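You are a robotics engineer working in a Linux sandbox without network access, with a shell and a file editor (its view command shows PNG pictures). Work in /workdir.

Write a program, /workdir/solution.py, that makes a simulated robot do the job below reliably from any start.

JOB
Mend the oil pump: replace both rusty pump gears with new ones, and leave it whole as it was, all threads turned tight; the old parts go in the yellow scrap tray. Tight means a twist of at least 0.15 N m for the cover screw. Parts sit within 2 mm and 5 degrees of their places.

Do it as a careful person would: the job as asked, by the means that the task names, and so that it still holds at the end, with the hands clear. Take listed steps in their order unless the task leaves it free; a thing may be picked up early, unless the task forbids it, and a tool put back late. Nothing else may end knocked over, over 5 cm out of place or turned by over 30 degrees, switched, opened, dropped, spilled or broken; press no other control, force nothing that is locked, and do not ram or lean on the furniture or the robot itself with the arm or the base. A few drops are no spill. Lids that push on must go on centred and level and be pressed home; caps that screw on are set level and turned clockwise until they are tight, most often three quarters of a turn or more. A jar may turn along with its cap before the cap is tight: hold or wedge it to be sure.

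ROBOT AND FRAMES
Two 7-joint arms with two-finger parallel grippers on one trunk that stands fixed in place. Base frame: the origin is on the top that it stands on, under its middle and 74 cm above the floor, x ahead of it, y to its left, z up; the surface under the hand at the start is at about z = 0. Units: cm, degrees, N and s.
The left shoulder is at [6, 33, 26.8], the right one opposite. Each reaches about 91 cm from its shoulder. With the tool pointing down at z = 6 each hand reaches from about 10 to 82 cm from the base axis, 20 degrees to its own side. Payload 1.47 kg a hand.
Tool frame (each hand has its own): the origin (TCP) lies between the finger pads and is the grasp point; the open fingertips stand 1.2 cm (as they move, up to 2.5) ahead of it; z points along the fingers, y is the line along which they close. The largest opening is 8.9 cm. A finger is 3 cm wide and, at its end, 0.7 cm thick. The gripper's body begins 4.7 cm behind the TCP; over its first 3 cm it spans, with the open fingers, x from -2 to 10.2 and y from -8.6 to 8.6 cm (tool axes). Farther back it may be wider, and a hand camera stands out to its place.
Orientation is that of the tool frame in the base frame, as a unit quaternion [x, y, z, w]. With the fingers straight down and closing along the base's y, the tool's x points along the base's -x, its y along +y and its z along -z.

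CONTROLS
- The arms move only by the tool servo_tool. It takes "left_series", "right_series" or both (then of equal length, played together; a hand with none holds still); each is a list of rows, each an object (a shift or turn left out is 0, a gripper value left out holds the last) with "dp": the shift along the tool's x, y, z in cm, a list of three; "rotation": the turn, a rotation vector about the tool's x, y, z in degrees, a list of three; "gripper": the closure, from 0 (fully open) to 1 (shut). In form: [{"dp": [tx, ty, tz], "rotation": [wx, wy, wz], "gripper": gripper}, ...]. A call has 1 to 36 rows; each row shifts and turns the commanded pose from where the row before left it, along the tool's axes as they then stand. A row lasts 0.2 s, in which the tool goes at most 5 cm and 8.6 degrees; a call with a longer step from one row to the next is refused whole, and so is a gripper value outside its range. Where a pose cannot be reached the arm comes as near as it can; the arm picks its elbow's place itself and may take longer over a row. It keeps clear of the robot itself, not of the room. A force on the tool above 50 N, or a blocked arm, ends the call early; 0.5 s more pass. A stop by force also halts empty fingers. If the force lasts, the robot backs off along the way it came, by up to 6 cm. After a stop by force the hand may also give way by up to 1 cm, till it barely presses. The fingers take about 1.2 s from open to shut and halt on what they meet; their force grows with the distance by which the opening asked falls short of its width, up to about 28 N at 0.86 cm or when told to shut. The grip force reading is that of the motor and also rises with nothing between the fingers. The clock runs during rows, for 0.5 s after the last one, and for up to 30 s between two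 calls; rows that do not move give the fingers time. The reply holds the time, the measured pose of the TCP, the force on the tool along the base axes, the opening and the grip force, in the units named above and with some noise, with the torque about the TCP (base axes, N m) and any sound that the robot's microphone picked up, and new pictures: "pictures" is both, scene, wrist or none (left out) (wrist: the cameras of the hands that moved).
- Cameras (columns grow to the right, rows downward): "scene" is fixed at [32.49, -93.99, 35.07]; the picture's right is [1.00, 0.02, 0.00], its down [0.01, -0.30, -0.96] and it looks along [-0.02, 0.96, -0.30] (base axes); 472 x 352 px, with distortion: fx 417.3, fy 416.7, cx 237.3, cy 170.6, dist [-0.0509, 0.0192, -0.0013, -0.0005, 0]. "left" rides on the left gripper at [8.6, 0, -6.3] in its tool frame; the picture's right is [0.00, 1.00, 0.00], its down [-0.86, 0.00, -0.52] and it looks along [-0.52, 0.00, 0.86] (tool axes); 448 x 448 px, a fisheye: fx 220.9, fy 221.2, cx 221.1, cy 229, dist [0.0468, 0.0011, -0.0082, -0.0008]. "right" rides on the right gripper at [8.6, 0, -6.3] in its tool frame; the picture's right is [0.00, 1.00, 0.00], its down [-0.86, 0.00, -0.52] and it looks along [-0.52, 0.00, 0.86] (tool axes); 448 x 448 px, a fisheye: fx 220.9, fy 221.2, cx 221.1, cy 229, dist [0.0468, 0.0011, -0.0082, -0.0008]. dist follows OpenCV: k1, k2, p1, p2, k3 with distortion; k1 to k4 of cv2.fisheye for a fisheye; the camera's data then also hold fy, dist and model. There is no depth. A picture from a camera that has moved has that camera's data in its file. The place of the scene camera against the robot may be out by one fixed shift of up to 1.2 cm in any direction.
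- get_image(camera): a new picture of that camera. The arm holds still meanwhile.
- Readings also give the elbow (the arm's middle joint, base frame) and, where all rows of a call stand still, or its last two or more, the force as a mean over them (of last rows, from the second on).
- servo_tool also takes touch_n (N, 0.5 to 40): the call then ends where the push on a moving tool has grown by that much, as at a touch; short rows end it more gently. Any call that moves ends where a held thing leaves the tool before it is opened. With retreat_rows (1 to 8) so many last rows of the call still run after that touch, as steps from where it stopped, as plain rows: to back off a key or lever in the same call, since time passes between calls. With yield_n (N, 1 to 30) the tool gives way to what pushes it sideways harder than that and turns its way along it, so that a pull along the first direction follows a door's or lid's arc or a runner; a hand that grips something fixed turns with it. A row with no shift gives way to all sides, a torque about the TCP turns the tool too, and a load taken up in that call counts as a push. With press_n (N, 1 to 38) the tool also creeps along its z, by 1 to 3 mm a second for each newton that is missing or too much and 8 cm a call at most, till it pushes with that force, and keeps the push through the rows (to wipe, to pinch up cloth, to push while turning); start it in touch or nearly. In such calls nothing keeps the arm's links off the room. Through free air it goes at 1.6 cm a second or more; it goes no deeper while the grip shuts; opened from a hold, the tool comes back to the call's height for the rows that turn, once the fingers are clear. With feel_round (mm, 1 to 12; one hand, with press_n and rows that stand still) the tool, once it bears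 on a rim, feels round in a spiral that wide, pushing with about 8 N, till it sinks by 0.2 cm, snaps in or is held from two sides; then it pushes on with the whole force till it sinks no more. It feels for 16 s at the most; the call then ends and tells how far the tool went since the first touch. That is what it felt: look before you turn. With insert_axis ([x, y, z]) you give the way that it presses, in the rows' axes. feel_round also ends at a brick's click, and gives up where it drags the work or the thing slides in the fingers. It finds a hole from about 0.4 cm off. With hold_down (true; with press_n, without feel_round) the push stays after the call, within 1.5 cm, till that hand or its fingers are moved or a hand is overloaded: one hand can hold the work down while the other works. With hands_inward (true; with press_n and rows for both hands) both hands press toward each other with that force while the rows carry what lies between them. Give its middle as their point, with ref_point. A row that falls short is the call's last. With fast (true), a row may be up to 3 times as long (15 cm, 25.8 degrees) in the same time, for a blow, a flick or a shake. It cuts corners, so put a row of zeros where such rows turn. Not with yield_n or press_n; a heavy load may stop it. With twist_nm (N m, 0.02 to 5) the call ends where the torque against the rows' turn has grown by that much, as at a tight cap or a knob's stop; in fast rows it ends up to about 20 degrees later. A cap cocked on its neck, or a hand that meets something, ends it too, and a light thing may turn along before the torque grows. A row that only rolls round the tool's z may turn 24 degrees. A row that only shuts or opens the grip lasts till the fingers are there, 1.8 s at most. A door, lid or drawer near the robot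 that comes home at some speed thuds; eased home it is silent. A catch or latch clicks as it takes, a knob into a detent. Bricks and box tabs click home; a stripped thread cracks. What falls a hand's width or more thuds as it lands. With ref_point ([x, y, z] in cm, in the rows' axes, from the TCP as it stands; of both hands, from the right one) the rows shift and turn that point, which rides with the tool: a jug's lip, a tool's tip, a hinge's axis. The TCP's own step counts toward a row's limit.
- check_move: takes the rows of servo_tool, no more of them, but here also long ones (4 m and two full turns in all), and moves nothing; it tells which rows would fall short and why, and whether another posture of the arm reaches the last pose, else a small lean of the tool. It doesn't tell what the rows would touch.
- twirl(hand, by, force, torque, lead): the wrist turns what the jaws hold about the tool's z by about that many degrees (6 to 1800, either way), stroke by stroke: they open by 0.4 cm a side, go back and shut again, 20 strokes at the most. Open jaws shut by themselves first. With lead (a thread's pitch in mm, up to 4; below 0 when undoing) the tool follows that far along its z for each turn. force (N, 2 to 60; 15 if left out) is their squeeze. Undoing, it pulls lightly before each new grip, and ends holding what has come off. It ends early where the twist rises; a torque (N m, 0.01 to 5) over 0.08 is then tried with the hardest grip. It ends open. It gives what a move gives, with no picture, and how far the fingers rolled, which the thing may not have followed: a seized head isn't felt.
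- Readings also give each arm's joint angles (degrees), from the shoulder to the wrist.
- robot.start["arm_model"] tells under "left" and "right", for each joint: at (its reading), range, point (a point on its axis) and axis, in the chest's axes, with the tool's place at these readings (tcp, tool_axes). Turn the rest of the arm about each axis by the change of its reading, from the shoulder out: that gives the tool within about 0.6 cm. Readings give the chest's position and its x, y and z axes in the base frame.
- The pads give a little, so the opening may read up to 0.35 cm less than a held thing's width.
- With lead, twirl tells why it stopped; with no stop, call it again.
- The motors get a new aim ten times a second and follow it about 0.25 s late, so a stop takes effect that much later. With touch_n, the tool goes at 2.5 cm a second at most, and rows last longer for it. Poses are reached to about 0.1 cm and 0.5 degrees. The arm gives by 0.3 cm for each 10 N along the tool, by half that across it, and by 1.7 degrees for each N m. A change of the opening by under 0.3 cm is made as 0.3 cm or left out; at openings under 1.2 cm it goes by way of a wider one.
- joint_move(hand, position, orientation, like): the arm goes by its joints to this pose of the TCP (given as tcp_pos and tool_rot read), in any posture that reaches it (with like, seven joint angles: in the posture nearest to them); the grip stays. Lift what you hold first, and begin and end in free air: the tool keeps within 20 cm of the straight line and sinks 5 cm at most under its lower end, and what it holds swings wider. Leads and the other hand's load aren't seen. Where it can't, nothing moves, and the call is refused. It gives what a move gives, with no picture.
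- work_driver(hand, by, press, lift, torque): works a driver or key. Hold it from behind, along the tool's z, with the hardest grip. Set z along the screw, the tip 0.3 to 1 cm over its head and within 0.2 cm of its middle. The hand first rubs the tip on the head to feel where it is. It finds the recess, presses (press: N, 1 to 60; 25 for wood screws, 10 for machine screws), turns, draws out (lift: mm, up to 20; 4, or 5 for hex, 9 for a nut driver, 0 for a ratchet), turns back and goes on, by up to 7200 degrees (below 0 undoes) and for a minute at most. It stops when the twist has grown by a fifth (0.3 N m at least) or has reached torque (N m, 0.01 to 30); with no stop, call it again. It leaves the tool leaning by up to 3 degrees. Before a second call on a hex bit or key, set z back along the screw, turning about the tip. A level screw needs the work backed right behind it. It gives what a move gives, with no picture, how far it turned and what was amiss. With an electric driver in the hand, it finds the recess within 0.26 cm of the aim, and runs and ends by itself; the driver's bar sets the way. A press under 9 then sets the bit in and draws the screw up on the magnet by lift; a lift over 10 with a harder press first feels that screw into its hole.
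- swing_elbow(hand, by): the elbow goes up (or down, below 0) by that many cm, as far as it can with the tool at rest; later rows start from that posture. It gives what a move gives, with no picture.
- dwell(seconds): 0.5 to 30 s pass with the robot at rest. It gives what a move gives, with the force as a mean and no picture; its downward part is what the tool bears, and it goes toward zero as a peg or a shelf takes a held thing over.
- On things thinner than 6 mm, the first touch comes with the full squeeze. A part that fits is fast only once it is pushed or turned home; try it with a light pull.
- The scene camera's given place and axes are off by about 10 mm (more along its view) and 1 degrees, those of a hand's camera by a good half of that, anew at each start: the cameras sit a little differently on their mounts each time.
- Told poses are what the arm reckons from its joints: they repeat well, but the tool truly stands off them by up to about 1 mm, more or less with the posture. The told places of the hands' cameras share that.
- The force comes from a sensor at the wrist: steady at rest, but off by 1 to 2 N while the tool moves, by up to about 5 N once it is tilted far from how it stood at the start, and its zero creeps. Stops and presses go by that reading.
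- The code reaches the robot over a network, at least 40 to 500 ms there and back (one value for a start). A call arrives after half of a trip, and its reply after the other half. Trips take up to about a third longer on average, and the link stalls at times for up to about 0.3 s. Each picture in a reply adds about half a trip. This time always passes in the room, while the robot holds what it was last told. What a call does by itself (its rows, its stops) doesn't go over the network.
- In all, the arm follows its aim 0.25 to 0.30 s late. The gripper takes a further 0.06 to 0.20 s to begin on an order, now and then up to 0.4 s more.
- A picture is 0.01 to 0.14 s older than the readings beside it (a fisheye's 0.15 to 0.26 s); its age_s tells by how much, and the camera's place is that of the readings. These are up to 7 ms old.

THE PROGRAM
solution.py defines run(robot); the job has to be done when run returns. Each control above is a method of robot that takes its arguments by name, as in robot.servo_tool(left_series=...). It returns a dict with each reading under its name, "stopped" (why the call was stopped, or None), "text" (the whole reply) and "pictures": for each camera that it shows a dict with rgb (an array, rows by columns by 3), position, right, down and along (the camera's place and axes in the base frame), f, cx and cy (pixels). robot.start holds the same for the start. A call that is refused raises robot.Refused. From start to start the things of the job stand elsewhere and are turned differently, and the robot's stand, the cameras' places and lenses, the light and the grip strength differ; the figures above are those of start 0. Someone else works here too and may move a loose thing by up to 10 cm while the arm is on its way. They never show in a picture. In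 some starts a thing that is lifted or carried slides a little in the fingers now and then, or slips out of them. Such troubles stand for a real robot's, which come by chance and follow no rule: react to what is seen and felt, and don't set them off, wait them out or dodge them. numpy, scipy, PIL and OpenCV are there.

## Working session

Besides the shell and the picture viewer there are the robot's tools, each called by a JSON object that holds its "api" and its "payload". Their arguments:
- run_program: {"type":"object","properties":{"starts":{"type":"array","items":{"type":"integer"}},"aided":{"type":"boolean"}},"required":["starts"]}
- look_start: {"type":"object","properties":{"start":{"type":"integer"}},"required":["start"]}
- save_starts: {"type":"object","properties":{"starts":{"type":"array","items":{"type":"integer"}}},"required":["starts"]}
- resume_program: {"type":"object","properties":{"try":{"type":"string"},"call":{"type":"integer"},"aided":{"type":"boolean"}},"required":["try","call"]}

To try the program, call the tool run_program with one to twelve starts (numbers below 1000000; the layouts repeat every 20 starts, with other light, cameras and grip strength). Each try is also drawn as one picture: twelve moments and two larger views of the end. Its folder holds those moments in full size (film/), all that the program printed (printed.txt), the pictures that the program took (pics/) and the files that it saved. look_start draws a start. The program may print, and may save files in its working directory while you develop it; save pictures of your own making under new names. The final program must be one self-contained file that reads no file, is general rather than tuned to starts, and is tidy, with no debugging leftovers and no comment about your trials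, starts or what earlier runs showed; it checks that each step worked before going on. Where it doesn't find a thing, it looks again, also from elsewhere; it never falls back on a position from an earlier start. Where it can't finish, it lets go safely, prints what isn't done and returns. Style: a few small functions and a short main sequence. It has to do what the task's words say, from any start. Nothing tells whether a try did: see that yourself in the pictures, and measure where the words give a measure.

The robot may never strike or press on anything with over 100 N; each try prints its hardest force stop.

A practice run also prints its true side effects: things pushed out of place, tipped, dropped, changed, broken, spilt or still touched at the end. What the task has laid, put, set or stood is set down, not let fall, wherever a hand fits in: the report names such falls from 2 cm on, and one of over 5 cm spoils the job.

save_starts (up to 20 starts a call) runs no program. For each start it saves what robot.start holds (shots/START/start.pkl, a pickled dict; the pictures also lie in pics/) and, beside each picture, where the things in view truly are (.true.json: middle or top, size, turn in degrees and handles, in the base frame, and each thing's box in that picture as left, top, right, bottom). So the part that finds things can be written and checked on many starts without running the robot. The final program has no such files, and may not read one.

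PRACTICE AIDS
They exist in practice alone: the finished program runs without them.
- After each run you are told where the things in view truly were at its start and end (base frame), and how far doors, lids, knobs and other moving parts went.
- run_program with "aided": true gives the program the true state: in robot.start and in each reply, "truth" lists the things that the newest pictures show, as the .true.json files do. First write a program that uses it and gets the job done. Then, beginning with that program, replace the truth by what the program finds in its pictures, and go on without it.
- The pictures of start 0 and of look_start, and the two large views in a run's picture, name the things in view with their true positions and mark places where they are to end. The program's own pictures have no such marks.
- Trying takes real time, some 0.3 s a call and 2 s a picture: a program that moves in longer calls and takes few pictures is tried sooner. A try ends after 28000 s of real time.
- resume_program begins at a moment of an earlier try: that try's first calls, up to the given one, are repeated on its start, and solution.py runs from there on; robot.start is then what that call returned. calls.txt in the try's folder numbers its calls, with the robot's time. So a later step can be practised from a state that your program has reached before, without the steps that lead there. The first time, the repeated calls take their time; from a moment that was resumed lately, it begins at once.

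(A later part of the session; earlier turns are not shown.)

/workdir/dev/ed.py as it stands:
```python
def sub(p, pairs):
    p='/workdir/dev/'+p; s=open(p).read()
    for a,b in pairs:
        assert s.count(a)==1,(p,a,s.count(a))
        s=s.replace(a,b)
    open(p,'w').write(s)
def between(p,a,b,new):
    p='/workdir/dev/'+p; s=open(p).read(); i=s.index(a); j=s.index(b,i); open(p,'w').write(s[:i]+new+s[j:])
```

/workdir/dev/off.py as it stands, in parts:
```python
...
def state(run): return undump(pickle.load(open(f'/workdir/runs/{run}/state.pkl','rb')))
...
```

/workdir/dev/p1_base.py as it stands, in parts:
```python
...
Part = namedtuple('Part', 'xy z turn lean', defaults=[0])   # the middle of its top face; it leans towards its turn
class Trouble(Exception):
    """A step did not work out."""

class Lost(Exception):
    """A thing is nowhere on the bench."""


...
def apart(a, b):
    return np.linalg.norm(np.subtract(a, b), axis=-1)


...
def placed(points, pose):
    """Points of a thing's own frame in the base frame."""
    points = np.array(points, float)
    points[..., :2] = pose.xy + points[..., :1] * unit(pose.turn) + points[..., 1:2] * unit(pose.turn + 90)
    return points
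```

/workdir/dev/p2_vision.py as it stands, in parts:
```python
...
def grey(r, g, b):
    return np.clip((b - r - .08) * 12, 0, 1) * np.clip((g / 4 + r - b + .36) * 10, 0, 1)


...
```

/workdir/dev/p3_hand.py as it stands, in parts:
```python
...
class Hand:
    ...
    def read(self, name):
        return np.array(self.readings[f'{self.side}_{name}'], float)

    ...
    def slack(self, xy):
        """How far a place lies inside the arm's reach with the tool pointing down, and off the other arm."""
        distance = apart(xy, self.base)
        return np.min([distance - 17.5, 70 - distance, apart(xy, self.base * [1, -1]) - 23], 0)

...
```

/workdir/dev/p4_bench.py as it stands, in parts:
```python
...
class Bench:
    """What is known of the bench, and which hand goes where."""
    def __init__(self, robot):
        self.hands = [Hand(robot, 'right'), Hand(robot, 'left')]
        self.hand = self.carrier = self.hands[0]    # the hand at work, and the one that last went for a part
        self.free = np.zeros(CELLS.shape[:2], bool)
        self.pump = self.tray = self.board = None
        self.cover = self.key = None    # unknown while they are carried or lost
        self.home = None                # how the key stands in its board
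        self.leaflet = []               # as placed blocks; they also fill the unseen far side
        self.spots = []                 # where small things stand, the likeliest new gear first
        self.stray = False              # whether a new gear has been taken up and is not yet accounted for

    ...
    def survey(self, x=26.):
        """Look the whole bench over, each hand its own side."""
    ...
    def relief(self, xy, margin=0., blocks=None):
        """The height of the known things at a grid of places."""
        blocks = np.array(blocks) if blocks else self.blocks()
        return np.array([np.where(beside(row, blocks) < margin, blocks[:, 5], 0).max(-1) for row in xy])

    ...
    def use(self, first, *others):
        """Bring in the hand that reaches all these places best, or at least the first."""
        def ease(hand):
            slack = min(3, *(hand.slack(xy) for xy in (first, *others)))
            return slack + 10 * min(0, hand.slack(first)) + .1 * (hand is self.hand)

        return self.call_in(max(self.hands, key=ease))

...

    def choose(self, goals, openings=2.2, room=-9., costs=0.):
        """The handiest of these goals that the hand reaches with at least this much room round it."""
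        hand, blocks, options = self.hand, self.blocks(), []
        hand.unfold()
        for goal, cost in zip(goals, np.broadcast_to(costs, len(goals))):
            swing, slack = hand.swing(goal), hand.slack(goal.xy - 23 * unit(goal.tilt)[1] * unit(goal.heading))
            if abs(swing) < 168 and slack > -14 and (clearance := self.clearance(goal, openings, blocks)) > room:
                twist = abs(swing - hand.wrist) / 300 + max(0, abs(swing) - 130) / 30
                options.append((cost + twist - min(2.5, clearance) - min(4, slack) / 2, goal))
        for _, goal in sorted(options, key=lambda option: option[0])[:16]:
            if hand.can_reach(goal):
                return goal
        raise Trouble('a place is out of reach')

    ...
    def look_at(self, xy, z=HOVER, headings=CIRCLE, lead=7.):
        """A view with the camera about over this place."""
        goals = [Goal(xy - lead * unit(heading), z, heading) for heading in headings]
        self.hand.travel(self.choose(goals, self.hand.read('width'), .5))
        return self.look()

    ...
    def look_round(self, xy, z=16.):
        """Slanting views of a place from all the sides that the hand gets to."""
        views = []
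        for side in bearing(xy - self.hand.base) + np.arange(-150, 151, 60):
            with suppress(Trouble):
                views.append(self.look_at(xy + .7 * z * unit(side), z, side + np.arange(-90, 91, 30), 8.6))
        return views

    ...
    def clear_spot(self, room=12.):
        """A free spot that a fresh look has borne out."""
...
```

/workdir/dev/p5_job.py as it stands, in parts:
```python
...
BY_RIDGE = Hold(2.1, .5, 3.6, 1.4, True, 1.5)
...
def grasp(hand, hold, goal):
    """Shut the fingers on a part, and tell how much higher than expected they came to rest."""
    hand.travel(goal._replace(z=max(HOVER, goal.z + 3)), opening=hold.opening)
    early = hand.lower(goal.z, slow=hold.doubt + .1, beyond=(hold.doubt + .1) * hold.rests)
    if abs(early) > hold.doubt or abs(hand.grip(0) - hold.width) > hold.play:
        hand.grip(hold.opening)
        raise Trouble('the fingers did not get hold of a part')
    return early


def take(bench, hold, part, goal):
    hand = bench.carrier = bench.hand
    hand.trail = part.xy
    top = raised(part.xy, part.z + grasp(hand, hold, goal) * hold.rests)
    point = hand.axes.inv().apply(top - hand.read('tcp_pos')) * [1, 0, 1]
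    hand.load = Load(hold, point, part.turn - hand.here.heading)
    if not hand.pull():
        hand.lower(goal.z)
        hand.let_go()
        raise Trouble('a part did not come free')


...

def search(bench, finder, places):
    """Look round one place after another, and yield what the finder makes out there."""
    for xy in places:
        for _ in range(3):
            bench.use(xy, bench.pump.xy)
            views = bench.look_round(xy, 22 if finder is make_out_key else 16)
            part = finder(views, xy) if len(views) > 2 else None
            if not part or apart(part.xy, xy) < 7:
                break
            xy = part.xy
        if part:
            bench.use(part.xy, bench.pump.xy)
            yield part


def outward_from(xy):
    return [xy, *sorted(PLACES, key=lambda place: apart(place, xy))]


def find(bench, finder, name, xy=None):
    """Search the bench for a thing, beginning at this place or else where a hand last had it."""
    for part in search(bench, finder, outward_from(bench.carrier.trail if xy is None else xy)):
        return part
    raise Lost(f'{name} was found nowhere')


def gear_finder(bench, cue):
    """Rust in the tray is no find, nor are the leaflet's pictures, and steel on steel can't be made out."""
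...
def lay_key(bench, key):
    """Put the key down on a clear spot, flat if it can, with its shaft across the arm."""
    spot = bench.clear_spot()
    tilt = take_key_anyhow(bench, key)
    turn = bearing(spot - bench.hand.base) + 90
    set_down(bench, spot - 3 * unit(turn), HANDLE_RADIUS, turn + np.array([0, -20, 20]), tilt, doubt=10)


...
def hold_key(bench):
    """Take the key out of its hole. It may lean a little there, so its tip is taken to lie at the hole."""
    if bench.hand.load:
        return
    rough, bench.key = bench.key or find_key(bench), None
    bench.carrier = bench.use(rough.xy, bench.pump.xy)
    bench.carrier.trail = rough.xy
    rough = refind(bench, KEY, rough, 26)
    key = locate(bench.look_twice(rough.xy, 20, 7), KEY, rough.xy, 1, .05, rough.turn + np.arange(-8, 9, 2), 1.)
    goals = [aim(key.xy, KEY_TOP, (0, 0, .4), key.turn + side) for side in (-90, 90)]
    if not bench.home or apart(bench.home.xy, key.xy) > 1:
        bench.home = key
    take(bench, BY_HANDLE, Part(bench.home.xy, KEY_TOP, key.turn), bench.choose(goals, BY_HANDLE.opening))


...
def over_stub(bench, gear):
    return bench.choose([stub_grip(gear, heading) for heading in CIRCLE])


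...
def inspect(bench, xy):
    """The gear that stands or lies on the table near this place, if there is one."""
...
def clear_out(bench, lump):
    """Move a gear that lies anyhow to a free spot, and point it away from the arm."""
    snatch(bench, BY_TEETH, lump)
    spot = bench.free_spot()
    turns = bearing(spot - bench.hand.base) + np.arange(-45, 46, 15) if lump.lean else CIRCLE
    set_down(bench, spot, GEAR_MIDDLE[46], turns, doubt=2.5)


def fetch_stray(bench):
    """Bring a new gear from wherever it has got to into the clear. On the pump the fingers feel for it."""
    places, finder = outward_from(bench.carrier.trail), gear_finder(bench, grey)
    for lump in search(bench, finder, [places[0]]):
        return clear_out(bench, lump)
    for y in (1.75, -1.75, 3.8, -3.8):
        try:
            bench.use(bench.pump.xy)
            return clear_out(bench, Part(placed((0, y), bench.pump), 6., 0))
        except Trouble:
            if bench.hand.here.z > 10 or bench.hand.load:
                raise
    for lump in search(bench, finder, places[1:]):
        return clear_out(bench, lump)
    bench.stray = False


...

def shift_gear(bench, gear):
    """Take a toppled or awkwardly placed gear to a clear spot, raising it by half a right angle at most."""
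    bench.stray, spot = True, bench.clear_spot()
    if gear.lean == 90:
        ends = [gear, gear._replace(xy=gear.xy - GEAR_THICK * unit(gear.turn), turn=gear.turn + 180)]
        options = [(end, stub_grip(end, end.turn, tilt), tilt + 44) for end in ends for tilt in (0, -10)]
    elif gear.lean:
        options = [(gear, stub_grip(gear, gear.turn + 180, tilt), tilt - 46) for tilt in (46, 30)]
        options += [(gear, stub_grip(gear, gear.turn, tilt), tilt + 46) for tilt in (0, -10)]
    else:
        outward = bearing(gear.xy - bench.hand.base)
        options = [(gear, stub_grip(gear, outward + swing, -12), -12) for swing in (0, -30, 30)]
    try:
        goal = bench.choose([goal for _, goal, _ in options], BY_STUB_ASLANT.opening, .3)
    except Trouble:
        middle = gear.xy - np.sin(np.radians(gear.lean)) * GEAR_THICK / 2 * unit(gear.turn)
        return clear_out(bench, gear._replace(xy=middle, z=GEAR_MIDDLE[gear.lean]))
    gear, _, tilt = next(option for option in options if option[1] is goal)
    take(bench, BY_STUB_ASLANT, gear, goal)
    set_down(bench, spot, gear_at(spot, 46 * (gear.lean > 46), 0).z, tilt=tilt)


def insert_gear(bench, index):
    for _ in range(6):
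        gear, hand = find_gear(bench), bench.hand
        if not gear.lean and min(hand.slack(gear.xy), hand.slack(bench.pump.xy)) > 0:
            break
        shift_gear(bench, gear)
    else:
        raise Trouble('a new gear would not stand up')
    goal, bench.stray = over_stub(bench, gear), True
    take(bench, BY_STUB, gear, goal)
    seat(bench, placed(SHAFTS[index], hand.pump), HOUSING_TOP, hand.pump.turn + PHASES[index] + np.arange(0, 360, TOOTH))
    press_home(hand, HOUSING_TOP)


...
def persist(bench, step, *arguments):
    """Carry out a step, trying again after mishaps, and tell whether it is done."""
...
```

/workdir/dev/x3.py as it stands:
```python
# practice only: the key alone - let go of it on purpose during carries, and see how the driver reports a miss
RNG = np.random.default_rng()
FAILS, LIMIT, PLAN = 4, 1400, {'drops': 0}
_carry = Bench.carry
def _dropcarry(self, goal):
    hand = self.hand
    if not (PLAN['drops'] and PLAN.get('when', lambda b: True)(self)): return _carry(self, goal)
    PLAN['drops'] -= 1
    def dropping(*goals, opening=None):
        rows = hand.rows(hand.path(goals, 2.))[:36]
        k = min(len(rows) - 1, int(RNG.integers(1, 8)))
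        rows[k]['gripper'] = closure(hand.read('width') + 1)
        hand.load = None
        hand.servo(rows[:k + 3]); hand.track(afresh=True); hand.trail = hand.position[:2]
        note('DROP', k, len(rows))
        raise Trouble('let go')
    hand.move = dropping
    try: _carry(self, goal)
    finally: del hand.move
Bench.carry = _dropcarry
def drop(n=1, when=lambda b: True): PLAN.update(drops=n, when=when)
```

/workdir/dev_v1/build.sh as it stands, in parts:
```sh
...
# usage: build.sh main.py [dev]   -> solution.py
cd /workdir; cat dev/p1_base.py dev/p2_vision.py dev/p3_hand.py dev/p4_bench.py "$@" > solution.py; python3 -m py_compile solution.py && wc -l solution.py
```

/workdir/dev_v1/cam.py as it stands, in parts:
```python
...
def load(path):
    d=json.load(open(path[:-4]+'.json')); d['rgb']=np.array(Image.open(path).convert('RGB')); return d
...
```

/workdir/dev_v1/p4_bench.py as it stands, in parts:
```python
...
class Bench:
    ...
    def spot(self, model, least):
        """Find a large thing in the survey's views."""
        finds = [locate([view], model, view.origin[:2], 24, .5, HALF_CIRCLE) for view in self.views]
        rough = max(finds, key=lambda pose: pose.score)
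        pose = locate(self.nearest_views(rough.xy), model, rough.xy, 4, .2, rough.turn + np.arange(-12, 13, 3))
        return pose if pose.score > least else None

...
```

```bash
cd /workdir && cat > /tmp/e2.py <<'EOF'
exec(open('dev/ed.py').read())
between('p5_job.py', 'def fetch_stray(bench):', 'def shift_gear(bench, gear):', '''def feel_on_housing(bench):
    """Let the fingers try for a gear on the pump, where it can't be made out; tell whether they got one."""
    for y in (1.75, -1.75, 3.8, -3.8):
        with suppress(Miss):
            clear_out(bench, Part(placed((0, y), bench.use(bench.pump.xy).pump), 6., 0))
            return True
    return False


def fetch_stray(bench):
    """The new gear that has got away, if it lies in the open; else it is moved to a free spot."""
    places, finder = outward_from(bench.carrier.trail), gear_finder(bench, grey)
    lump = search(bench, finder, places[:1])
    if not lump and not feel_on_housing(bench):
        lump = search(bench, finder, places[1:])
    gear = lump and not bench.relief([lump.xy[None]], 3.2).any() and inspect(bench, lump.xy)
    if lump and not gear:
        clear_out(bench, lump)
    return gear


def find_gear(bench):
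    for attempt in range(3):
        gear = bench.stray and fetch_stray(bench)
        while not gear and bench.spots:
            with suppress(Trouble):
                gear = inspect(bench, bench.spots.pop(0))
        if gear:
            bench.stray = True
            bench.go_for(gear.xy)
            return gear
        bench.survey(26. + 6 * attempt)
        bench.stray = attempt == 1
    raise Lost('no new gear was found')


''')
between('p5_job.py', 'def search(bench, finder, places):', 'def outward_from(xy):', '''def search(bench, finder, places):
    """Look round one place after another, till the finder makes something out."""
    for xy in places:
        for _ in range(3):
            bench.use(xy, bench.pump.xy)
            views = bench.look_round(xy, 22 if finder is make_out_key else 16)
            part = finder(views, xy) if len(views) > 2 else None
            if not part or apart(part.xy, xy) < 7:
                break
            xy = part.xy
        if part:
            bench.use(part.xy, bench.pump.xy)
            return part
    return None


''')
sub('p5_job.py', [
("""    for part in search(bench, finder, outward_from(bench.carrier.trail if xy is None else xy)):
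        return part
    raise Lost(f'{name} was found nowhere')
""", """    part = search(bench, finder, outward_from(bench.carrier.trail if xy is None else xy))
    if not part:
        raise Lost(f'{name} was found nowhere')
    return part
"""),
("raise Trouble('the fingers did not get hold of a part')", "raise Miss('the fingers did not get hold of a part')"),
("""    hand = bench.carrier = bench.hand
    hand.trail = part.xy
""", """    hand = bench.go_for(part.xy)
"""),
("""    bench.carrier = bench.use(rough.xy, bench.pump.xy)
    bench.carrier.trail = rough.xy
""", """    bench.use(rough.xy, bench.pump.xy)
    bench.go_for(rough.xy)
"""),
("    bench.stray, spot = True, bench.clear_spot()\n", "    spot = bench.clear_spot()\n"),
("""        if not gear.lean and min(hand.slack(gear.xy), hand.slack(bench.pump.xy)) > 0:
            break
""", """        if not gear.lean and min(hand.slack(gear.xy), hand.slack(bench.pump.xy)) > 0:
            with suppress(Trouble):
                goal = over_stub(bench, gear)
                break
"""),
("    goal, bench.stray = over_stub(bench, gear), True\n", ""),
])
sub('p1_base.py', [('''class Lost(Exception):''', '''class Miss(Trouble):
    """The fingers came down on something, or shut on nothing."""


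class Lost(Exception):''')])
sub('p4_bench.py', [('''    def choose(self, goals,''', '''    def go_for(self, xy):
        """Note where the hand is about to take a part: a search for it would begin there."""
        self.carrier, self.hand.trail = self.hand, xy
        return self.hand

    def choose(self, goals,'''),
("whether a new gear has been taken up and is not yet accounted for", "whether a new gear has left its spot and is not yet accounted for")])
EOF
python3 /tmp/e2.py && cat > dev/m_cover.py <<'EOF'
FAILS, LIMIT = 5, 900
def run(robot):
    bench = Bench(robot)
    persist(bench, find_parts)
    drop(1, lambda b: b.hand.load.hold is BY_RIDGE)
    if not persist(bench, lift_cover): return
    drop(1, lambda b: b.hand.load.hold is BY_RIDGE)
    print('ok', persist(bench, fit_cover))
    bench.look_at(bench.pump.xy, 20)
EOF
dev/build.sh dev/p5_job.py dev/x3.py dev/m_cover.py dev/tail.py
```

```text
1445 solution.py
```

{"api": "run_program", "payload": {"starts": [3,4,5,6,7,8,10,12], "aided": true}}

```text
start 3: the program ran to its end; ended at 903 s after 463 calls; force stops 0; side effects: none; picture: runs/030_start3/film.png
truly, at the start (base frame, cm): new pump gear middle [32.1, 8.2, 2.6], turned -170.0 degrees; new pump gear middle [12.8, 7.8, 2.6], turned -130.0 degrees; pump cover middle [22.2, 13.0, 6.1], turned -90.0 degrees; cover screw middle [18.7, 16.1, 5.4], turned -90.0 degrees; cover screw middle [25.7, 9.9, 5.4], turned -90.0 degrees; yellow scrap tray top [14.8, -14.8, 0.4], turned -115.0 degrees; red hex key middle [35.0, 33.1, 5.7], turned -128.0 degrees; leaflet middle [54.1, 5.2, 13.3], turned -94.0 degrees; gear board middle [31.7, 35.6, 1.6], turned -128.0 degrees
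truly, at the end (base frame, cm): new pump gear middle [32.1, 8.2, 2.6], turned -170.0 degrees; new pump gear middle [12.8, 7.8, 2.6], turned -130.0 degrees; pump cover middle [28.3, 2.2, 2.0], turned -94.0 degrees; cover screw middle [25.7, 2.8, 2.5], turned 2.0 degrees; cover screw middle [31.4, -1.1, 1.1], turned -46.0 degrees; rusty pump gear middle [22.2, 14.8, 3.7], turned -89.0 degrees; rusty pump gear middle [22.2, 11.2, 3.7], turned -72.0 degrees; yellow scrap tray top [14.8, -14.8, 0.4], turned -115.0 degrees; red hex key middle [35.0, 33.1, 5.7], turned -128.0 degrees; gear board middle [31.7, 35.6, 1.6], turned -128.0 degrees; connecting rod middle [31.0, -88.0, 8.0], turned -90.0 degrees; new piston middle [19.0, -90.5, 2.4], turned -66.0 degrees; gudgeon pin middle [22.7, -77.0, 3.8], turned -90.0 degrees; rod rack middle [31.0, -88.0, 5.1], turned -90.0 degrees; leaflet middle [54.1, 5.2, 13.3], turned -94.0 degrees; yellow scrap tray middle [14.8, -14.8, 1.5], turned -115.0 degrees
lift_cover: let go
lift_cover: a part did not come free
fit_cover: let go
fit_cover: a place is out of reach
LIMIT in 
t 902.5 calls 463

start 4: the program ran to its end; ended at 840 s after 501 calls; force stops 0; side effects: none; picture: runs/030_start4/film.png
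truly, at the start (base frame, cm): new pump gear middle [38.8, -7.2, 2.6], turned 97.0 degrees; new pump gear middle [32.1, -1.4, 2.6], turned 52.0 degrees; pump cover middle [27.2, -12.0, 6.1], turned -90.0 degrees; cover screw middle [23.7, -8.9, 5.4], turned -90.0 degrees; cover screw middle [30.7, -15.1, 5.4], turned -90.0 degrees; yellow scrap tray top [40.8, -42.1, 0.4], turned -109.0 degrees; red hex key middle [24.6, 10.8, 5.7], turned -111.0 degrees; yellow scrap tray middle [40.8, -42.1, 1.5], turned -109.0 degrees; leaflet middle [62.1, -22.5, 13.3], turned -89.0 degrees; gear board middle [20.6, 12.3, 1.6], turned -111.0 degrees
truly, at the end (base frame, cm): new pump gear middle [38.8, -7.2, 2.6], turned 97.0 degrees; new pump gear middle [32.1, -1.4, 2.6], turned 52.0 degrees; pump cover middle [18.5, -12.9, 2.9], turned -117.0 degrees; cover screw middle [7.4, -25.4, 0.6], turned -79.0 degrees; rusty pump gear middle [27.2, -10.2, 3.7], turned -90.0 degrees; rusty pump gear middle [27.2, -13.8, 3.7], turned -72.0 degrees; yellow scrap tray top [40.8, -42.1, 0.4], turned -109.0 degrees; red hex key middle [24.6, 10.8, 5.7], turned -111.0 degrees; gear board middle [20.6, 12.3, 1.6], turned -111.0 degrees; gudgeon pin middle [27.7, -102.0, 3.8], turned -90.0 degrees; pin board middle [30.5, -102.0, 2.4], turned -90.0 degrees; connecting rod middle [36.0, -113.0, 8.0], turned -90.0 degrees
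lift_cover: a part did not come free
lift_cover: let go
lift_cover: the cover was found nowhere
t 839.4 calls 501

start 5: the program ran to its end; ended at 430 s after 219 calls; force stops 0; side effects: none; picture: runs/030_start5/film.png
truly, at the start (base frame, cm): new pump gear middle [15.0, -0.3, 2.6], turned 42.0 degrees; new pump gear middle [30.2, 19.6, 2.6], turned 158.0 degrees; pump cover middle [27.2, -12.0, 6.1], turned -90.0 degrees; cover screw middle [23.7, -8.9, 5.4], turned -90.0 degrees; cover screw middle [30.7, -15.1, 5.4], turned -90.0 degrees; yellow scrap tray top [37.2, -35.8, 0.4], turned -67.0 degrees; red hex key middle [43.2, 5.1, 5.7], turned -106.0 degrees; yellow scrap tray middle [37.2, -35.8, 1.5], turned -67.0 degrees; leaflet middle [61.3, -8.6, 13.3], turned -89.0 degrees; gear board middle [39.2, 6.3, 1.6], turned -106.0 degrees
truly, at the end (base frame, cm): new pump gear middle [15.0, -0.3, 2.6], turned 42.0 degrees; new pump gear middle [30.2, 19.6, 2.6], turned 158.0 degrees; pump cover middle [27.2, -12.0, 6.1], turned -90.0 degrees; cover screw middle [18.1, 14.7, 0.6], turned -116.0 degrees; cover screw middle [30.4, 15.2, 0.6], turned -2.0 degrees; yellow scrap tray top [37.2, -35.8, 0.4], turned -67.0 degrees; yellow scrap tray middle [37.2, -35.8, 1.5], turned -67.0 degrees; red hex key middle [43.2, 5.1, 5.7], turned -106.0 degrees; gear board middle [39.2, 6.3, 1.6], turned -106.0 degrees; leaflet middle [61.3, -8.6, 13.3], turned -89.0 degrees
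lift_cover: let go
fit_cover: let go
ok True
t 429.6 calls 219

start 6: the program ran to its end; ended at 468 s after 214 calls; force stops 0; side effects: none; picture: runs/030_start6/film.png
truly, at the start (base frame, cm): new pump gear middle [6.7, 9.5, 2.6], turned 24.0 degrees; new pump gear middle [29.4, -0.6, 2.6], turned 6.0 degrees; pump cover middle [17.2, -12.0, 6.1], turned -90.0 degrees; cover screw middle [13.7, -8.9, 5.4], turned -90.0 degrees; cover screw middle [20.7, -15.1, 5.4], turned -90.0 degrees; yellow scrap tray top [30.0, -43.9, 0.4], turned -88.0 degrees; red hex key middle [31.5, 9.6, 5.7], turned -89.0 degrees; leaflet middle [56.8, -10.8, 13.3], turned -90.0 degrees; yellow scrap tray middle [30.0, -43.9, 1.5], turned -88.0 degrees; gear board middle [27.3, 9.6, 1.6], turned -89.0 degrees
truly, at the end (base frame, cm): new pump gear middle [6.7, 9.5, 2.6], turned 24.0 degrees; new pump gear middle [29.4, -0.6, 2.6], turned 6.0 degrees; pump cover middle [17.2, -11.9, 6.1], turned -90.0 degrees; cover screw middle [27.9, -2.2, 0.6], turned 23.0 degrees; cover screw middle [34.8, -14.3, 0.5], turned 94.0 degrees; yellow scrap tray top [30.0, -43.9, 0.4], turned -88.0 degrees; red hex key middle [31.5, 9.6, 5.7], turned -89.0 degrees; gear board middle [27.3, 9.6, 1.6], turned -89.0 degrees; yellow scrap tray middle [30.0, -43.9, 1.5], turned -88.0 degrees; leaflet middle [56.8, -10.8, 13.3], turned -90.0 degrees
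lift_cover: let go
fit_cover: let go
ok True
t 467.1 calls 214

start 7: the program ran to its end; ended at 373 s after 218 calls; force stops 0; side effects: none; picture: runs/030_start7/film.png
truly, at the start (base frame, cm): new pump gear middle [27.1, -12.6, 2.6], turned 50.0 degrees; new pump gear middle [31.8, -27.9, 2.6], turned 125.0 degrees; pump cover middle [22.2, -22.0, 6.1], turned -90.0 degrees; cover screw middle [18.7, -18.9, 5.4], turned -90.0 degrees; cover screw middle [25.7, -25.1, 5.4], turned -90.0 degrees; yellow scrap tray top [31.8, -43.7, 0.4], turned -109.0 degrees; red hex key middle [23.3, 3.8, 5.7], turned -61.0 degrees; leaflet middle [57.3, -28.2, 13.3], turned -98.0 degrees; yellow scrap tray middle [31.8, -43.7, 1.5], turned -109.0 degrees; gear board middle [19.6, 1.7, 1.6], turned -61.0 degrees
truly, at the end (base frame, cm): new pump gear middle [27.1, -12.7, 2.6], turned 30.0 degrees; new pump gear middle [31.8, -27.9, 2.6], turned 125.0 degrees; pump cover middle [22.3, -22.0, 6.1], turned -90.0 degrees; cover screw middle [27.9, -4.0, 0.6], turned 91.0 degrees; cover screw middle [39.5, -16.7, 1.1], turned -101.0 degrees; yellow scrap tray top [31.8, -43.7, 0.4], turned -109.0 degrees; yellow scrap tray middle [31.8, -43.7, 1.5], turned -109.0 degrees; leaflet middle [57.3, -28.2, 13.3], turned -98.0 degrees; red hex key middle [23.3, 3.8, 5.7], turned -61.0 degrees; gear board middle [19.6, 1.7, 1.6], turned -61.0 degrees
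lift_cover: let go
fit_cover: let go
ok True
t 373.0 calls 218

start 8: the program ran to its end; ended at 311 s after 189 calls; force stops 0; side effects: none; picture: runs/030_start8/film.png
truly, at the start (base frame, cm): new pump gear middle [37.1, -20.2, 2.6], turned -155.0 degrees; new pump gear middle [15.7, -5.6, 2.6], turned 161.0 degrees; pump cover middle [27.2, -22.0, 6.1], turned -90.0 degrees; cover screw middle [23.7, -18.9, 5.4], turned -90.0 degrees; cover screw middle [30.7, -25.1, 5.4], turned -90.0 degrees; yellow scrap tray top [19.4, -52.9, 0.4], turned -84.0 degrees; red hex key middle [34.8, -3.6, 5.7], turned -84.0 degrees; leaflet middle [61.0, -22.5, 13.3], turned -84.0 degrees; gear board middle [30.6, -4.1, 1.6], turned -84.0 degrees; yellow scrap tray middle [19.4, -52.9, 1.5], turned -84.0 degrees
truly, at the end (base frame, cm): new pump gear middle [40.9, -19.5, 2.1], turned -82.0 degrees; new pump gear middle [15.7, -5.6, 2.6], turned 161.0 degrees; pump cover middle [35.1, -20.6, 3.3], turned -85.0 degrees; cover screw middle [31.8, -17.6, 4.3], turned 119.0 degrees; cover screw middle [38.8, -23.4, 1.1], turned 99.0 degrees; rusty pump gear middle [27.2, -20.2, 3.7], turned -90.0 degrees; rusty pump gear middle [27.2, -23.8, 3.7], turned -72.0 degrees; yellow scrap tray top [19.4, -52.9, 0.4], turned -84.0 degrees; yellow scrap tray middle [19.4, -52.9, 1.5], turned -84.0 degrees; leaflet middle [61.0, -22.5, 13.3], turned -84.0 degrees; red hex key middle [34.8, -3.6, 5.7], turned -84.0 degrees
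lift_cover: let go
lift_cover: a place is out of reach
lift_cover: a place is out of reach
lift_cover: a place is out of reach
lift_cover: a place is out of reach
lift_cover: a place is out of reach
LIMIT in 
t 311.0 calls 189

start 10: the program ran to its end; ended at 612 s after 341 calls; force stops 0; side effects: none; picture: runs/030_start10/film.png
truly, at the start (base frame, cm): new pump gear middle [19.5, -5.2, 2.6], turned -85.0 degrees; new pump gear middle [28.2, 9.7, 2.6], turned 64.0 degrees; pump cover middle [27.2, -22.0, 6.1], turned -90.0 degrees; cover screw middle [23.7, -18.9, 5.4], turned -90.0 degrees; cover screw middle [30.7, -25.1, 5.4], turned -90.0 degrees; yellow scrap tray top [28.4, -45.0, 0.4], turned -54.0 degrees; red hex key middle [41.7, -0.7, 5.7], turned -90.0 degrees; leaflet middle [57.3, -11.2, 13.3], turned -95.0 degrees; gear board middle [37.5, -0.7, 1.6], turned -90.0 degrees; yellow scrap tray middle [28.4, -45.0, 1.5], turned -54.0 degrees
truly, at the end (base frame, cm): new pump gear middle [19.5, -5.2, 2.6], turned -85.0 degrees; new pump gear middle [28.2, 9.7, 2.6], turned 64.0 degrees; pump cover middle [27.2, -22.0, 6.1], turned -90.0 degrees; cover screw middle [44.5, -24.2, 1.1], turned -40.0 degrees; cover screw middle [39.2, -33.6, 0.5], turned -172.0 degrees; yellow scrap tray top [28.4, -45.0, 0.4], turned -54.0 degrees; yellow scrap tray middle [28.4, -45.0, 1.5], turned -54.0 degrees; red hex key middle [41.7, -0.7, 5.7], turned -90.0 degrees; gear board middle [37.5, -0.7, 1.6], turned -90.0 degrees; leaflet middle [57.3, -11.2, 13.3], turned -95.0 degrees
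lift_cover: a part did not come free
lift_cover: let go
fit_cover: let go
ok True
t 612.1 calls 341

start 12: the program ran to its end; ended at 292 s after 175 calls; force stops 0; side effects: none; picture: runs/030_start12/film.png
truly, at the start (base frame, cm): new pump gear middle [19.5, 3.5, 2.6], turned -90.0 degrees; new pump gear middle [37.2, -16.0, 2.6], turned -163.0 degrees; pump cover middle [27.2, -12.0, 6.1], turned -90.0 degrees; cover screw middle [23.7, -8.9, 5.4], turned -90.0 degrees; cover screw middle [30.7, -15.1, 5.4], turned -90.0 degrees; yellow scrap tray top [23.5, -45.4, 0.4], turned -88.0 degrees; red hex key middle [43.6, 12.3, 5.7], turned -76.0 degrees; leaflet middle [60.7, -9.8, 13.3], turned -90.0 degrees; gear board middle [39.5, 11.2, 1.6], turned -76.0 degrees; yellow scrap tray middle [23.5, -45.4, 1.5], turned -88.0 degrees
truly, at the end (base frame, cm): new pump gear middle [19.5, 3.5, 2.6], turned -90.0 degrees; new pump gear middle [37.2, -16.0, 2.6], turned -163.0 degrees; pump cover middle [10.3, -17.3, 1.3], turned -75.0 degrees; cover screw middle [13.7, -10.5, 0.6], turned 75.0 degrees; cover screw middle [8.9, -22.9, 0.5], turned 173.0 degrees; rusty pump gear middle [27.2, -10.2, 3.7], turned -90.0 degrees; rusty pump gear middle [27.2, -13.8, 3.7], turned -72.0 degrees; yellow scrap tray top [23.5, -45.4, 0.4], turned -88.0 degrees; yellow scrap tray middle [23.5, -45.4, 1.5], turned -88.0 degrees; leaflet middle [60.7, -9.8, 13.3], turned -90.0 degrees
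lift_cover: let go
lift_cover: a place is out of reach
lift_cover: a place is out of reach
lift_cover: a place is out of reach
lift_cover: a place is out of reach
lift_cover: a place is out of reach
LIMIT in 
t 289.4 calls 175
```

```bash
cd /workdir; for d in runs/030_*; do echo "== $d"; grep -E "DROP|pic .*cover|did not come free'\)$" $d/log.txt | grep -v "! [lf]i" | sed -e 's/  */ /g' -e 's/^ *[0-9.]* //' -e 's/pic [a-z]* //' -e 's/cover screw/S/g' -e 's/\(new\|rusty\) gear\[[^]]*\]y[-0-9T]* *//g' -e 's/\(red hex key\|yellow scrap tray\|gear board\)\[[^]]*\]y[-0-9T]* *//g' | cut -c1-150 | tail -n +2 | head -9; done; ALL=1 NL=1 dev/lg 030_start4 "did not come free" 14 0
```

```text
== runs/030_start10
#102 ! take Trouble('a part did not come free')
#108 cover[27.2, -22.0, 6.1]y-91 S[23.7, -18.9, 5.9]y149 S[30.7, -25.1, 5.9]y141
#185 DROP 3 14
#191 cover[35.4, -30.5, 2.0]y-111T13 S[44.5, -24.2, 1.1]y-40T180 S[39.5, -34.2, 0.5]y88T76 
#231 cover[45.0, -41.4, 1.3]y-60
#258 DROP 7 17
#264 cover[39.5, -35.0, 1.9]y-71T8 S[39.4, -33.5, 0.6]y-173T77
#306 cover[17.4, 5.9, 1.3]y-15 S[39.2, -33.6, 0.5]y-172T76
== runs/030_start12
#101 DROP 3 9
#107 cover[10.3, -17.3, 1.3]y-75T180 S[13.7, -10.5, 0.6]y75T77 S[8.9, -22.9, 0.5]y173T76 
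== runs/030_start3
#104 DROP 1 11
#110 cover[22.2, 13.0, 6.1]y-89 S[18.7, 16.1, 5.9]y157 S[25.7, 9.9, 5.9]y132
#181 ! take Trouble('a part did not come free')
#187 cover[22.2, 13.1, 6.1]y-90 S[18.7, 16.1, 5.9]y115 S[25.7, 9.9, 5.9]y90
#265 cover[31.0, -3.4, 1.3]y-90 S[27.5, -0.4, 1.1]y-1 S[34.5, -6.6, 1.1]y-34 
#292 DROP 6 13
#298 cover[28.3, 2.2, 2.0]y-94T10 S[25.7, 2.8, 2.5]y2T99 S[31.4, -1.1, 1.1]y-46T16
== runs/030_start4
#101 ! take Trouble('a part did not come free')
#107 S[23.7, -8.9, 5.9]y150 S[30.7, -15.1, 5.9]y153
#178 DROP 1 9
#184 cover[18.5, -12.9, 2.9]y-117T30 S[17.4, -8.6, 1.0]y-61T37 S[7.4, -25.4, 0.6]y-79T77 
== runs/030_start5
#103 DROP 4 11
#109 cover[26.3, -1.7, 1.8]y-75T7 S[18.1, 14.7, 0.6]y-116T77 S[30.4, 15.2, 0.6]y-2T77 
#151 cover[41.5, -12.1, 1.3]y-105
#178 DROP 1 11
#184 cover[41.5, -12.1, 1.3]y-103
== runs/030_start6
#101 DROP 5 9
#107 cover[26.5, -12.9, 1.7]y-104T7 S[27.9, -2.2, 0.6]y23T77 S[34.8, -14.3, 0.5]y94T76 
#145 cover[29.5, -26.0, 1.3]y-135
#172 DROP 2 13
#178 cover[29.8, -25.7, 1.3]y-131
#214 cover[17.2, -11.9, 6.1]y-90
== runs/030_start7
#103 DROP 6 9
#109 cover[33.7, -15.8, 1.3]y-92 S[31.5, -14.2, 1.4]y1T76 S[39.5, -16.7, 1.1]y-101T180 
#149 cover[36.5, -2.4, 1.3]y-75 S[33.9, -1.5, 1.4]y19T76
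#176 DROP 3 16
#182 cover[35.9, -3.1, 1.3]y-79 S[27.9, -4.0, 0.6]y91T77
#218 cover[22.3, -22.0, 6.1]y-90
== runs/030_start8
#101 DROP 1 11
#107 cover[35.1, -20.6, 3.3]y-85T40 S[31.8, -17.6, 4.3]y119T40 S[38.8, -23.4, 1.1]y99T121 
#90 r 12 [23.68,-8.89,8.45] h193.9 w 1.28 F [0.60,0.20,0.00] Tz 0.01 
#91 r 13 [23.67,-8.88,8.34] h-86.7 w 1.82 F [0.20,0.30,0.00] Tz 0.01 
#92 r 1 [23.69,-8.91,8.32] h-86.4 w 1.28 F [1.90,0.30,-0.10] Tz 0.00 
#93 r 12 [23.61,-8.89,8.45] h193.8 w 1.28 F [-0.10,0.30,-0.40] Tz 0.01 
#94 r 13 [23.68,-8.89,8.35] h-86.5 w 1.89 F [0.00,0.50,0.00] Tz 0.01 
#95 > take BY_RIDGE P([ 27.18 -11.98],5.70,0.14,0) G([ 27.18 -11.98],8.15,-89.86,0.00)
#96 r 4 [27.14,-12.02,14.48] h-89.7 w 3.55 F [-0.10,-0.20,-0.10] Tz 0.02 
#97 r 29 t3 [27.19,-12.00,8.22] h-89.7 w 3.55 F [-0.10,0.10,0.70] Tz 0.02 STOP18 the force on the t
#97 = lower r 8.15 slow=1.60 beyond=1.60 -> 0.07
#98 r 1 [27.20,-11.94,8.26] h-89.7 w 2.08 F [-0.60,0.90,2.10] Tz -0.01 
#99 r 7 t14 [27.17,-11.98,8.25] h-89.7 w 2.08 F [0.10,0.10,0.90] Tz 0.07 STOP4 the force on the t
#100 r 6 t3 [27.17,-11.99,8.25] h-89.8 w 2.08 F [0.30,0.40,0.00] Tz -0.21 STOP3 the force on the t
#100 = lower r 8.15 -> 0.10
#101 r 1 [27.16,-11.99,8.24] h-89.8 w 3.23 F [0.20,0.50,0.00] Tz 0.01 
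#101 ! take Trouble('a part did not come free')
```

```bash
cd /workdir
cat dev/mont.py; cat > /tmp/v.py <<'EOF'
exec(open('/workdir/dev/off.py').read())
from PIL import Image
ims=[]
for run,n0 in (('030_start4',184),('030_start8',107),('030_start12',107),('030_start7',109)):
    S=state(run); vs=[v for v in S['views'] if v[0]>=n0][:6]
    print(run,[(v[0],v[2]) for v in vs][:2])
    ims.append(np.hstack([vs[i][3].picture['rgb'][:300] for i in (0,2,4)]))
Image.fromarray(np.vstack(ims)).save('/workdir/v/c30.png')
EOF
python3 /tmp/v.py
```

```text
import sys
from PIL import Image
def mont(files,out,cols=2,scale=2,rot=False,crop=None):
    ims=[Image.open(f).convert('RGB') if isinstance(f,str) else Image.fromarray(f) for f in files]
    if crop: ims=[i.crop(crop) for i in ims]
    if rot: ims=[i.rotate(180) for i in ims]
    ims=[i.resize((int(i.width*scale),int(i.height*scale)),Image.BICUBIC) for i in ims]
    w=max(i.width for i in ims);h=max(i.height for i in ims)
    W=Image.new('RGB',(w*min(cols,len(ims)),h*((len(ims)+cols-1)//cols)))
    for j,i in enumerate(ims): W.paste(i,((j%cols)*w,(j//cols)*h))
    W.save(out)
030_start4 [(184, '/lift_cover/find_cover/find'), (188, '/lift_cover/find_cover/find')]
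030_start8 [(107, '/lift_cover/find_cover/find'), (111, '/lift_cover/find_cover/find')]
030_start12 [(107, '/lift_cover/find_cover/find'), (111, '/lift_cover/find_cover/find')]
030_start7 [(109, '/lift_cover/find_cover/find'), (113, '/lift_cover/find_cover/find')]
```

View /workdir/v/c30.png

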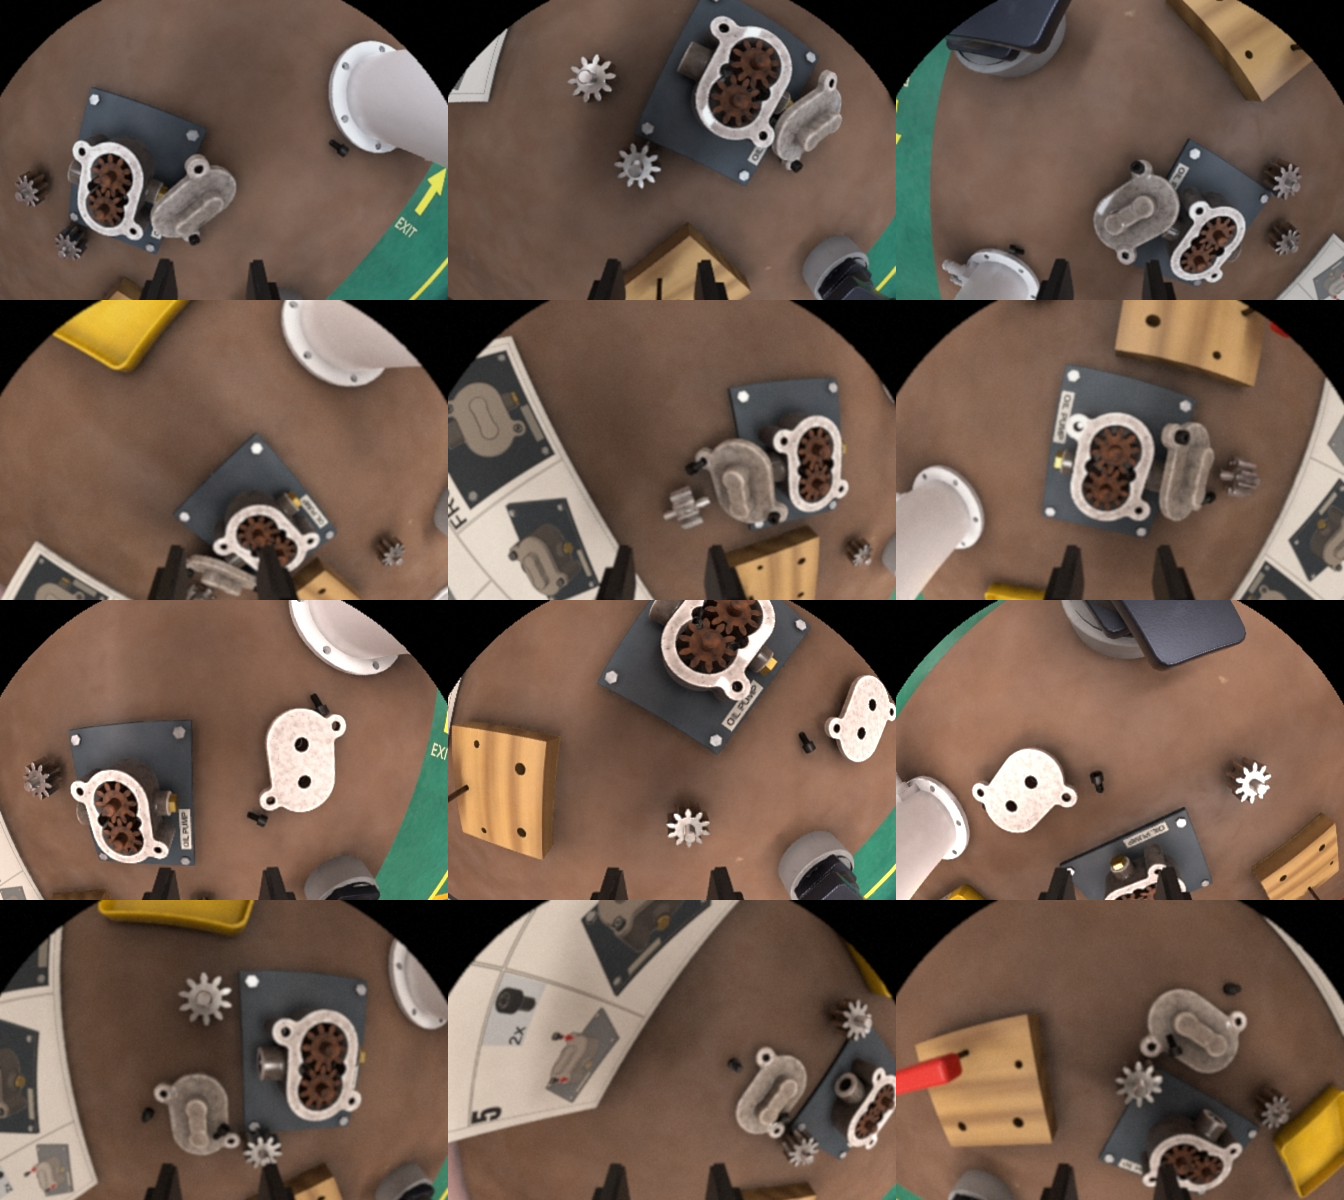

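```bash
cd /workdir && cat dev/drops.py dev/finds.py; ALL=1 W=210 dev/lg 030_start8 "< find P" 1 9 1 | cut -c1-200; cat > /tmp/v.py <<'EOF'
exec(open('/workdir/dev/off.py').read())
from PIL import Image
def black(r,g,b): return np.clip(-g*3-1.8,0,1)*np.clip(1-(r-g)*8,0,1)
ims=[]
for run,n0 in (('030_start4',184),('030_start8',107),('030_start12',107),('030_start7',109)):
    S=state(run); vs=[v for v in S['views'] if v[0]>=n0][:6]
    row=[]
    for i in (2,4):
        v=vs[i][3]; r,g,b=cv2.split(v.tone)
        row.append(np.uint8(np.dstack([black(r,g,b),grey(r,g,b),np.clip(-g/2,0,1)])*255)[:300])
    ims.append(np.hstack(row))
Image.fromarray(np.vstack(ims)).save('/workdir/v/c30b.png')
EOF
python3 /tmp/v.py
```

```text
exec(open('/workdir/dev/off.py').read())
def drops(*runs):
    out=[]
    for r in runs:
        for f in sorted(glob.glob(f'/workdir/runs/{r}_start*/state.pkl')):
            for d in undump(pickle.load(open(f,'rb'))).get('drops',[]):
                if len(d['views'])>2: d['run']=f.split('/')[-2]; out.append(d)
    return out
def crop(v,c,half=6,size=170):
    p=v.project(np.array(c,float)); r=half/apart(v.origin,c)*221
    M=np.array([[2*r/size,0,p[0]-r],[0,2*r/size,p[1]-r]])
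    return cv2.warpAffine(v.picture['rgb'],M,(size,size),flags=cv2.WARP_INVERSE_MAP|cv2.INTER_CUBIC),M
exec(open('/workdir/dev/off.py').read())
import re
def finds(pattern, name):
    """(run, call, views of the last look_round, xy, truth) for every finished search of a thing"""
    for f in sorted(glob.glob(f'/workdir/runs/{pattern}/state.pkl')):
        run=f.split('/')[-2]; raw=pickle.load(open(f,'rb'))['views']; truth=None; start=0; rounds=[]
        for l in open(f.replace('state.pkl','log.txt')):
            m=re.match(r'\s*[\d.]+ #(\d+)',l)
            if not m: continue
            n=int(m[1]); t=re.findall(name+r'\[([^]]*)\]y(-?\d+)(?:T(\d+))?',l)
            if t: truth=(np.array(eval(t[-1][0])),int(t[-1][1]),int(t[-1][2] or 0))
            if '= use' in l and 'find' in ''.join(w for k,s,w,v in raw if k>n)[:200]: rounds.append((n,np.array(re.search(r'\[([^]]*)\]',l)[1].split(),float)))
            if '< find ' in l and ('key' in name)==('make_out_key' in last):
                a,xy=[r for r in rounds if r[0]<n-4][-1]
                yield run,n,[View(v[1],v[2]) for k,s,w,v in raw if a<k<=n][-6:],xy,truth
            if '> find ' in l: last=l
#169 = locate [,,,] M(0.9,steel) [ 8.73 -34.32] 0.60 0.06 arr(9,) 0.60 -> P([ 8.85 -33.98],-12.84,0.27)
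#169 < find P([ 8.85 -33.98],0.90,-12.84,0)
#171 r 9 [35.28,-45.80,19.99] h105.0 w 4.12 F [-0.30,0.50,0.20] Tz -0.02 
#173 ! choose Trouble('a place is out of reach')
#173 ! lift_cover Trouble('a place is out of reach')
#173 > free_hand 
#174 r 1 [35.29,-45.76,19.98] h105.0 w 5.24 F [0.00,0.60,-0.20] Tz -0.02 
#174 > lift_cover 
#175 r 1 [35.29,-45.76,19.98] h105.0 w 5.24 F [-0.10,0.70,0.00] Tz -0.01 
#177 ! choose Trouble('a place is out of reach')
#177 ! lift_cover Trouble('a place is out of reach')
```

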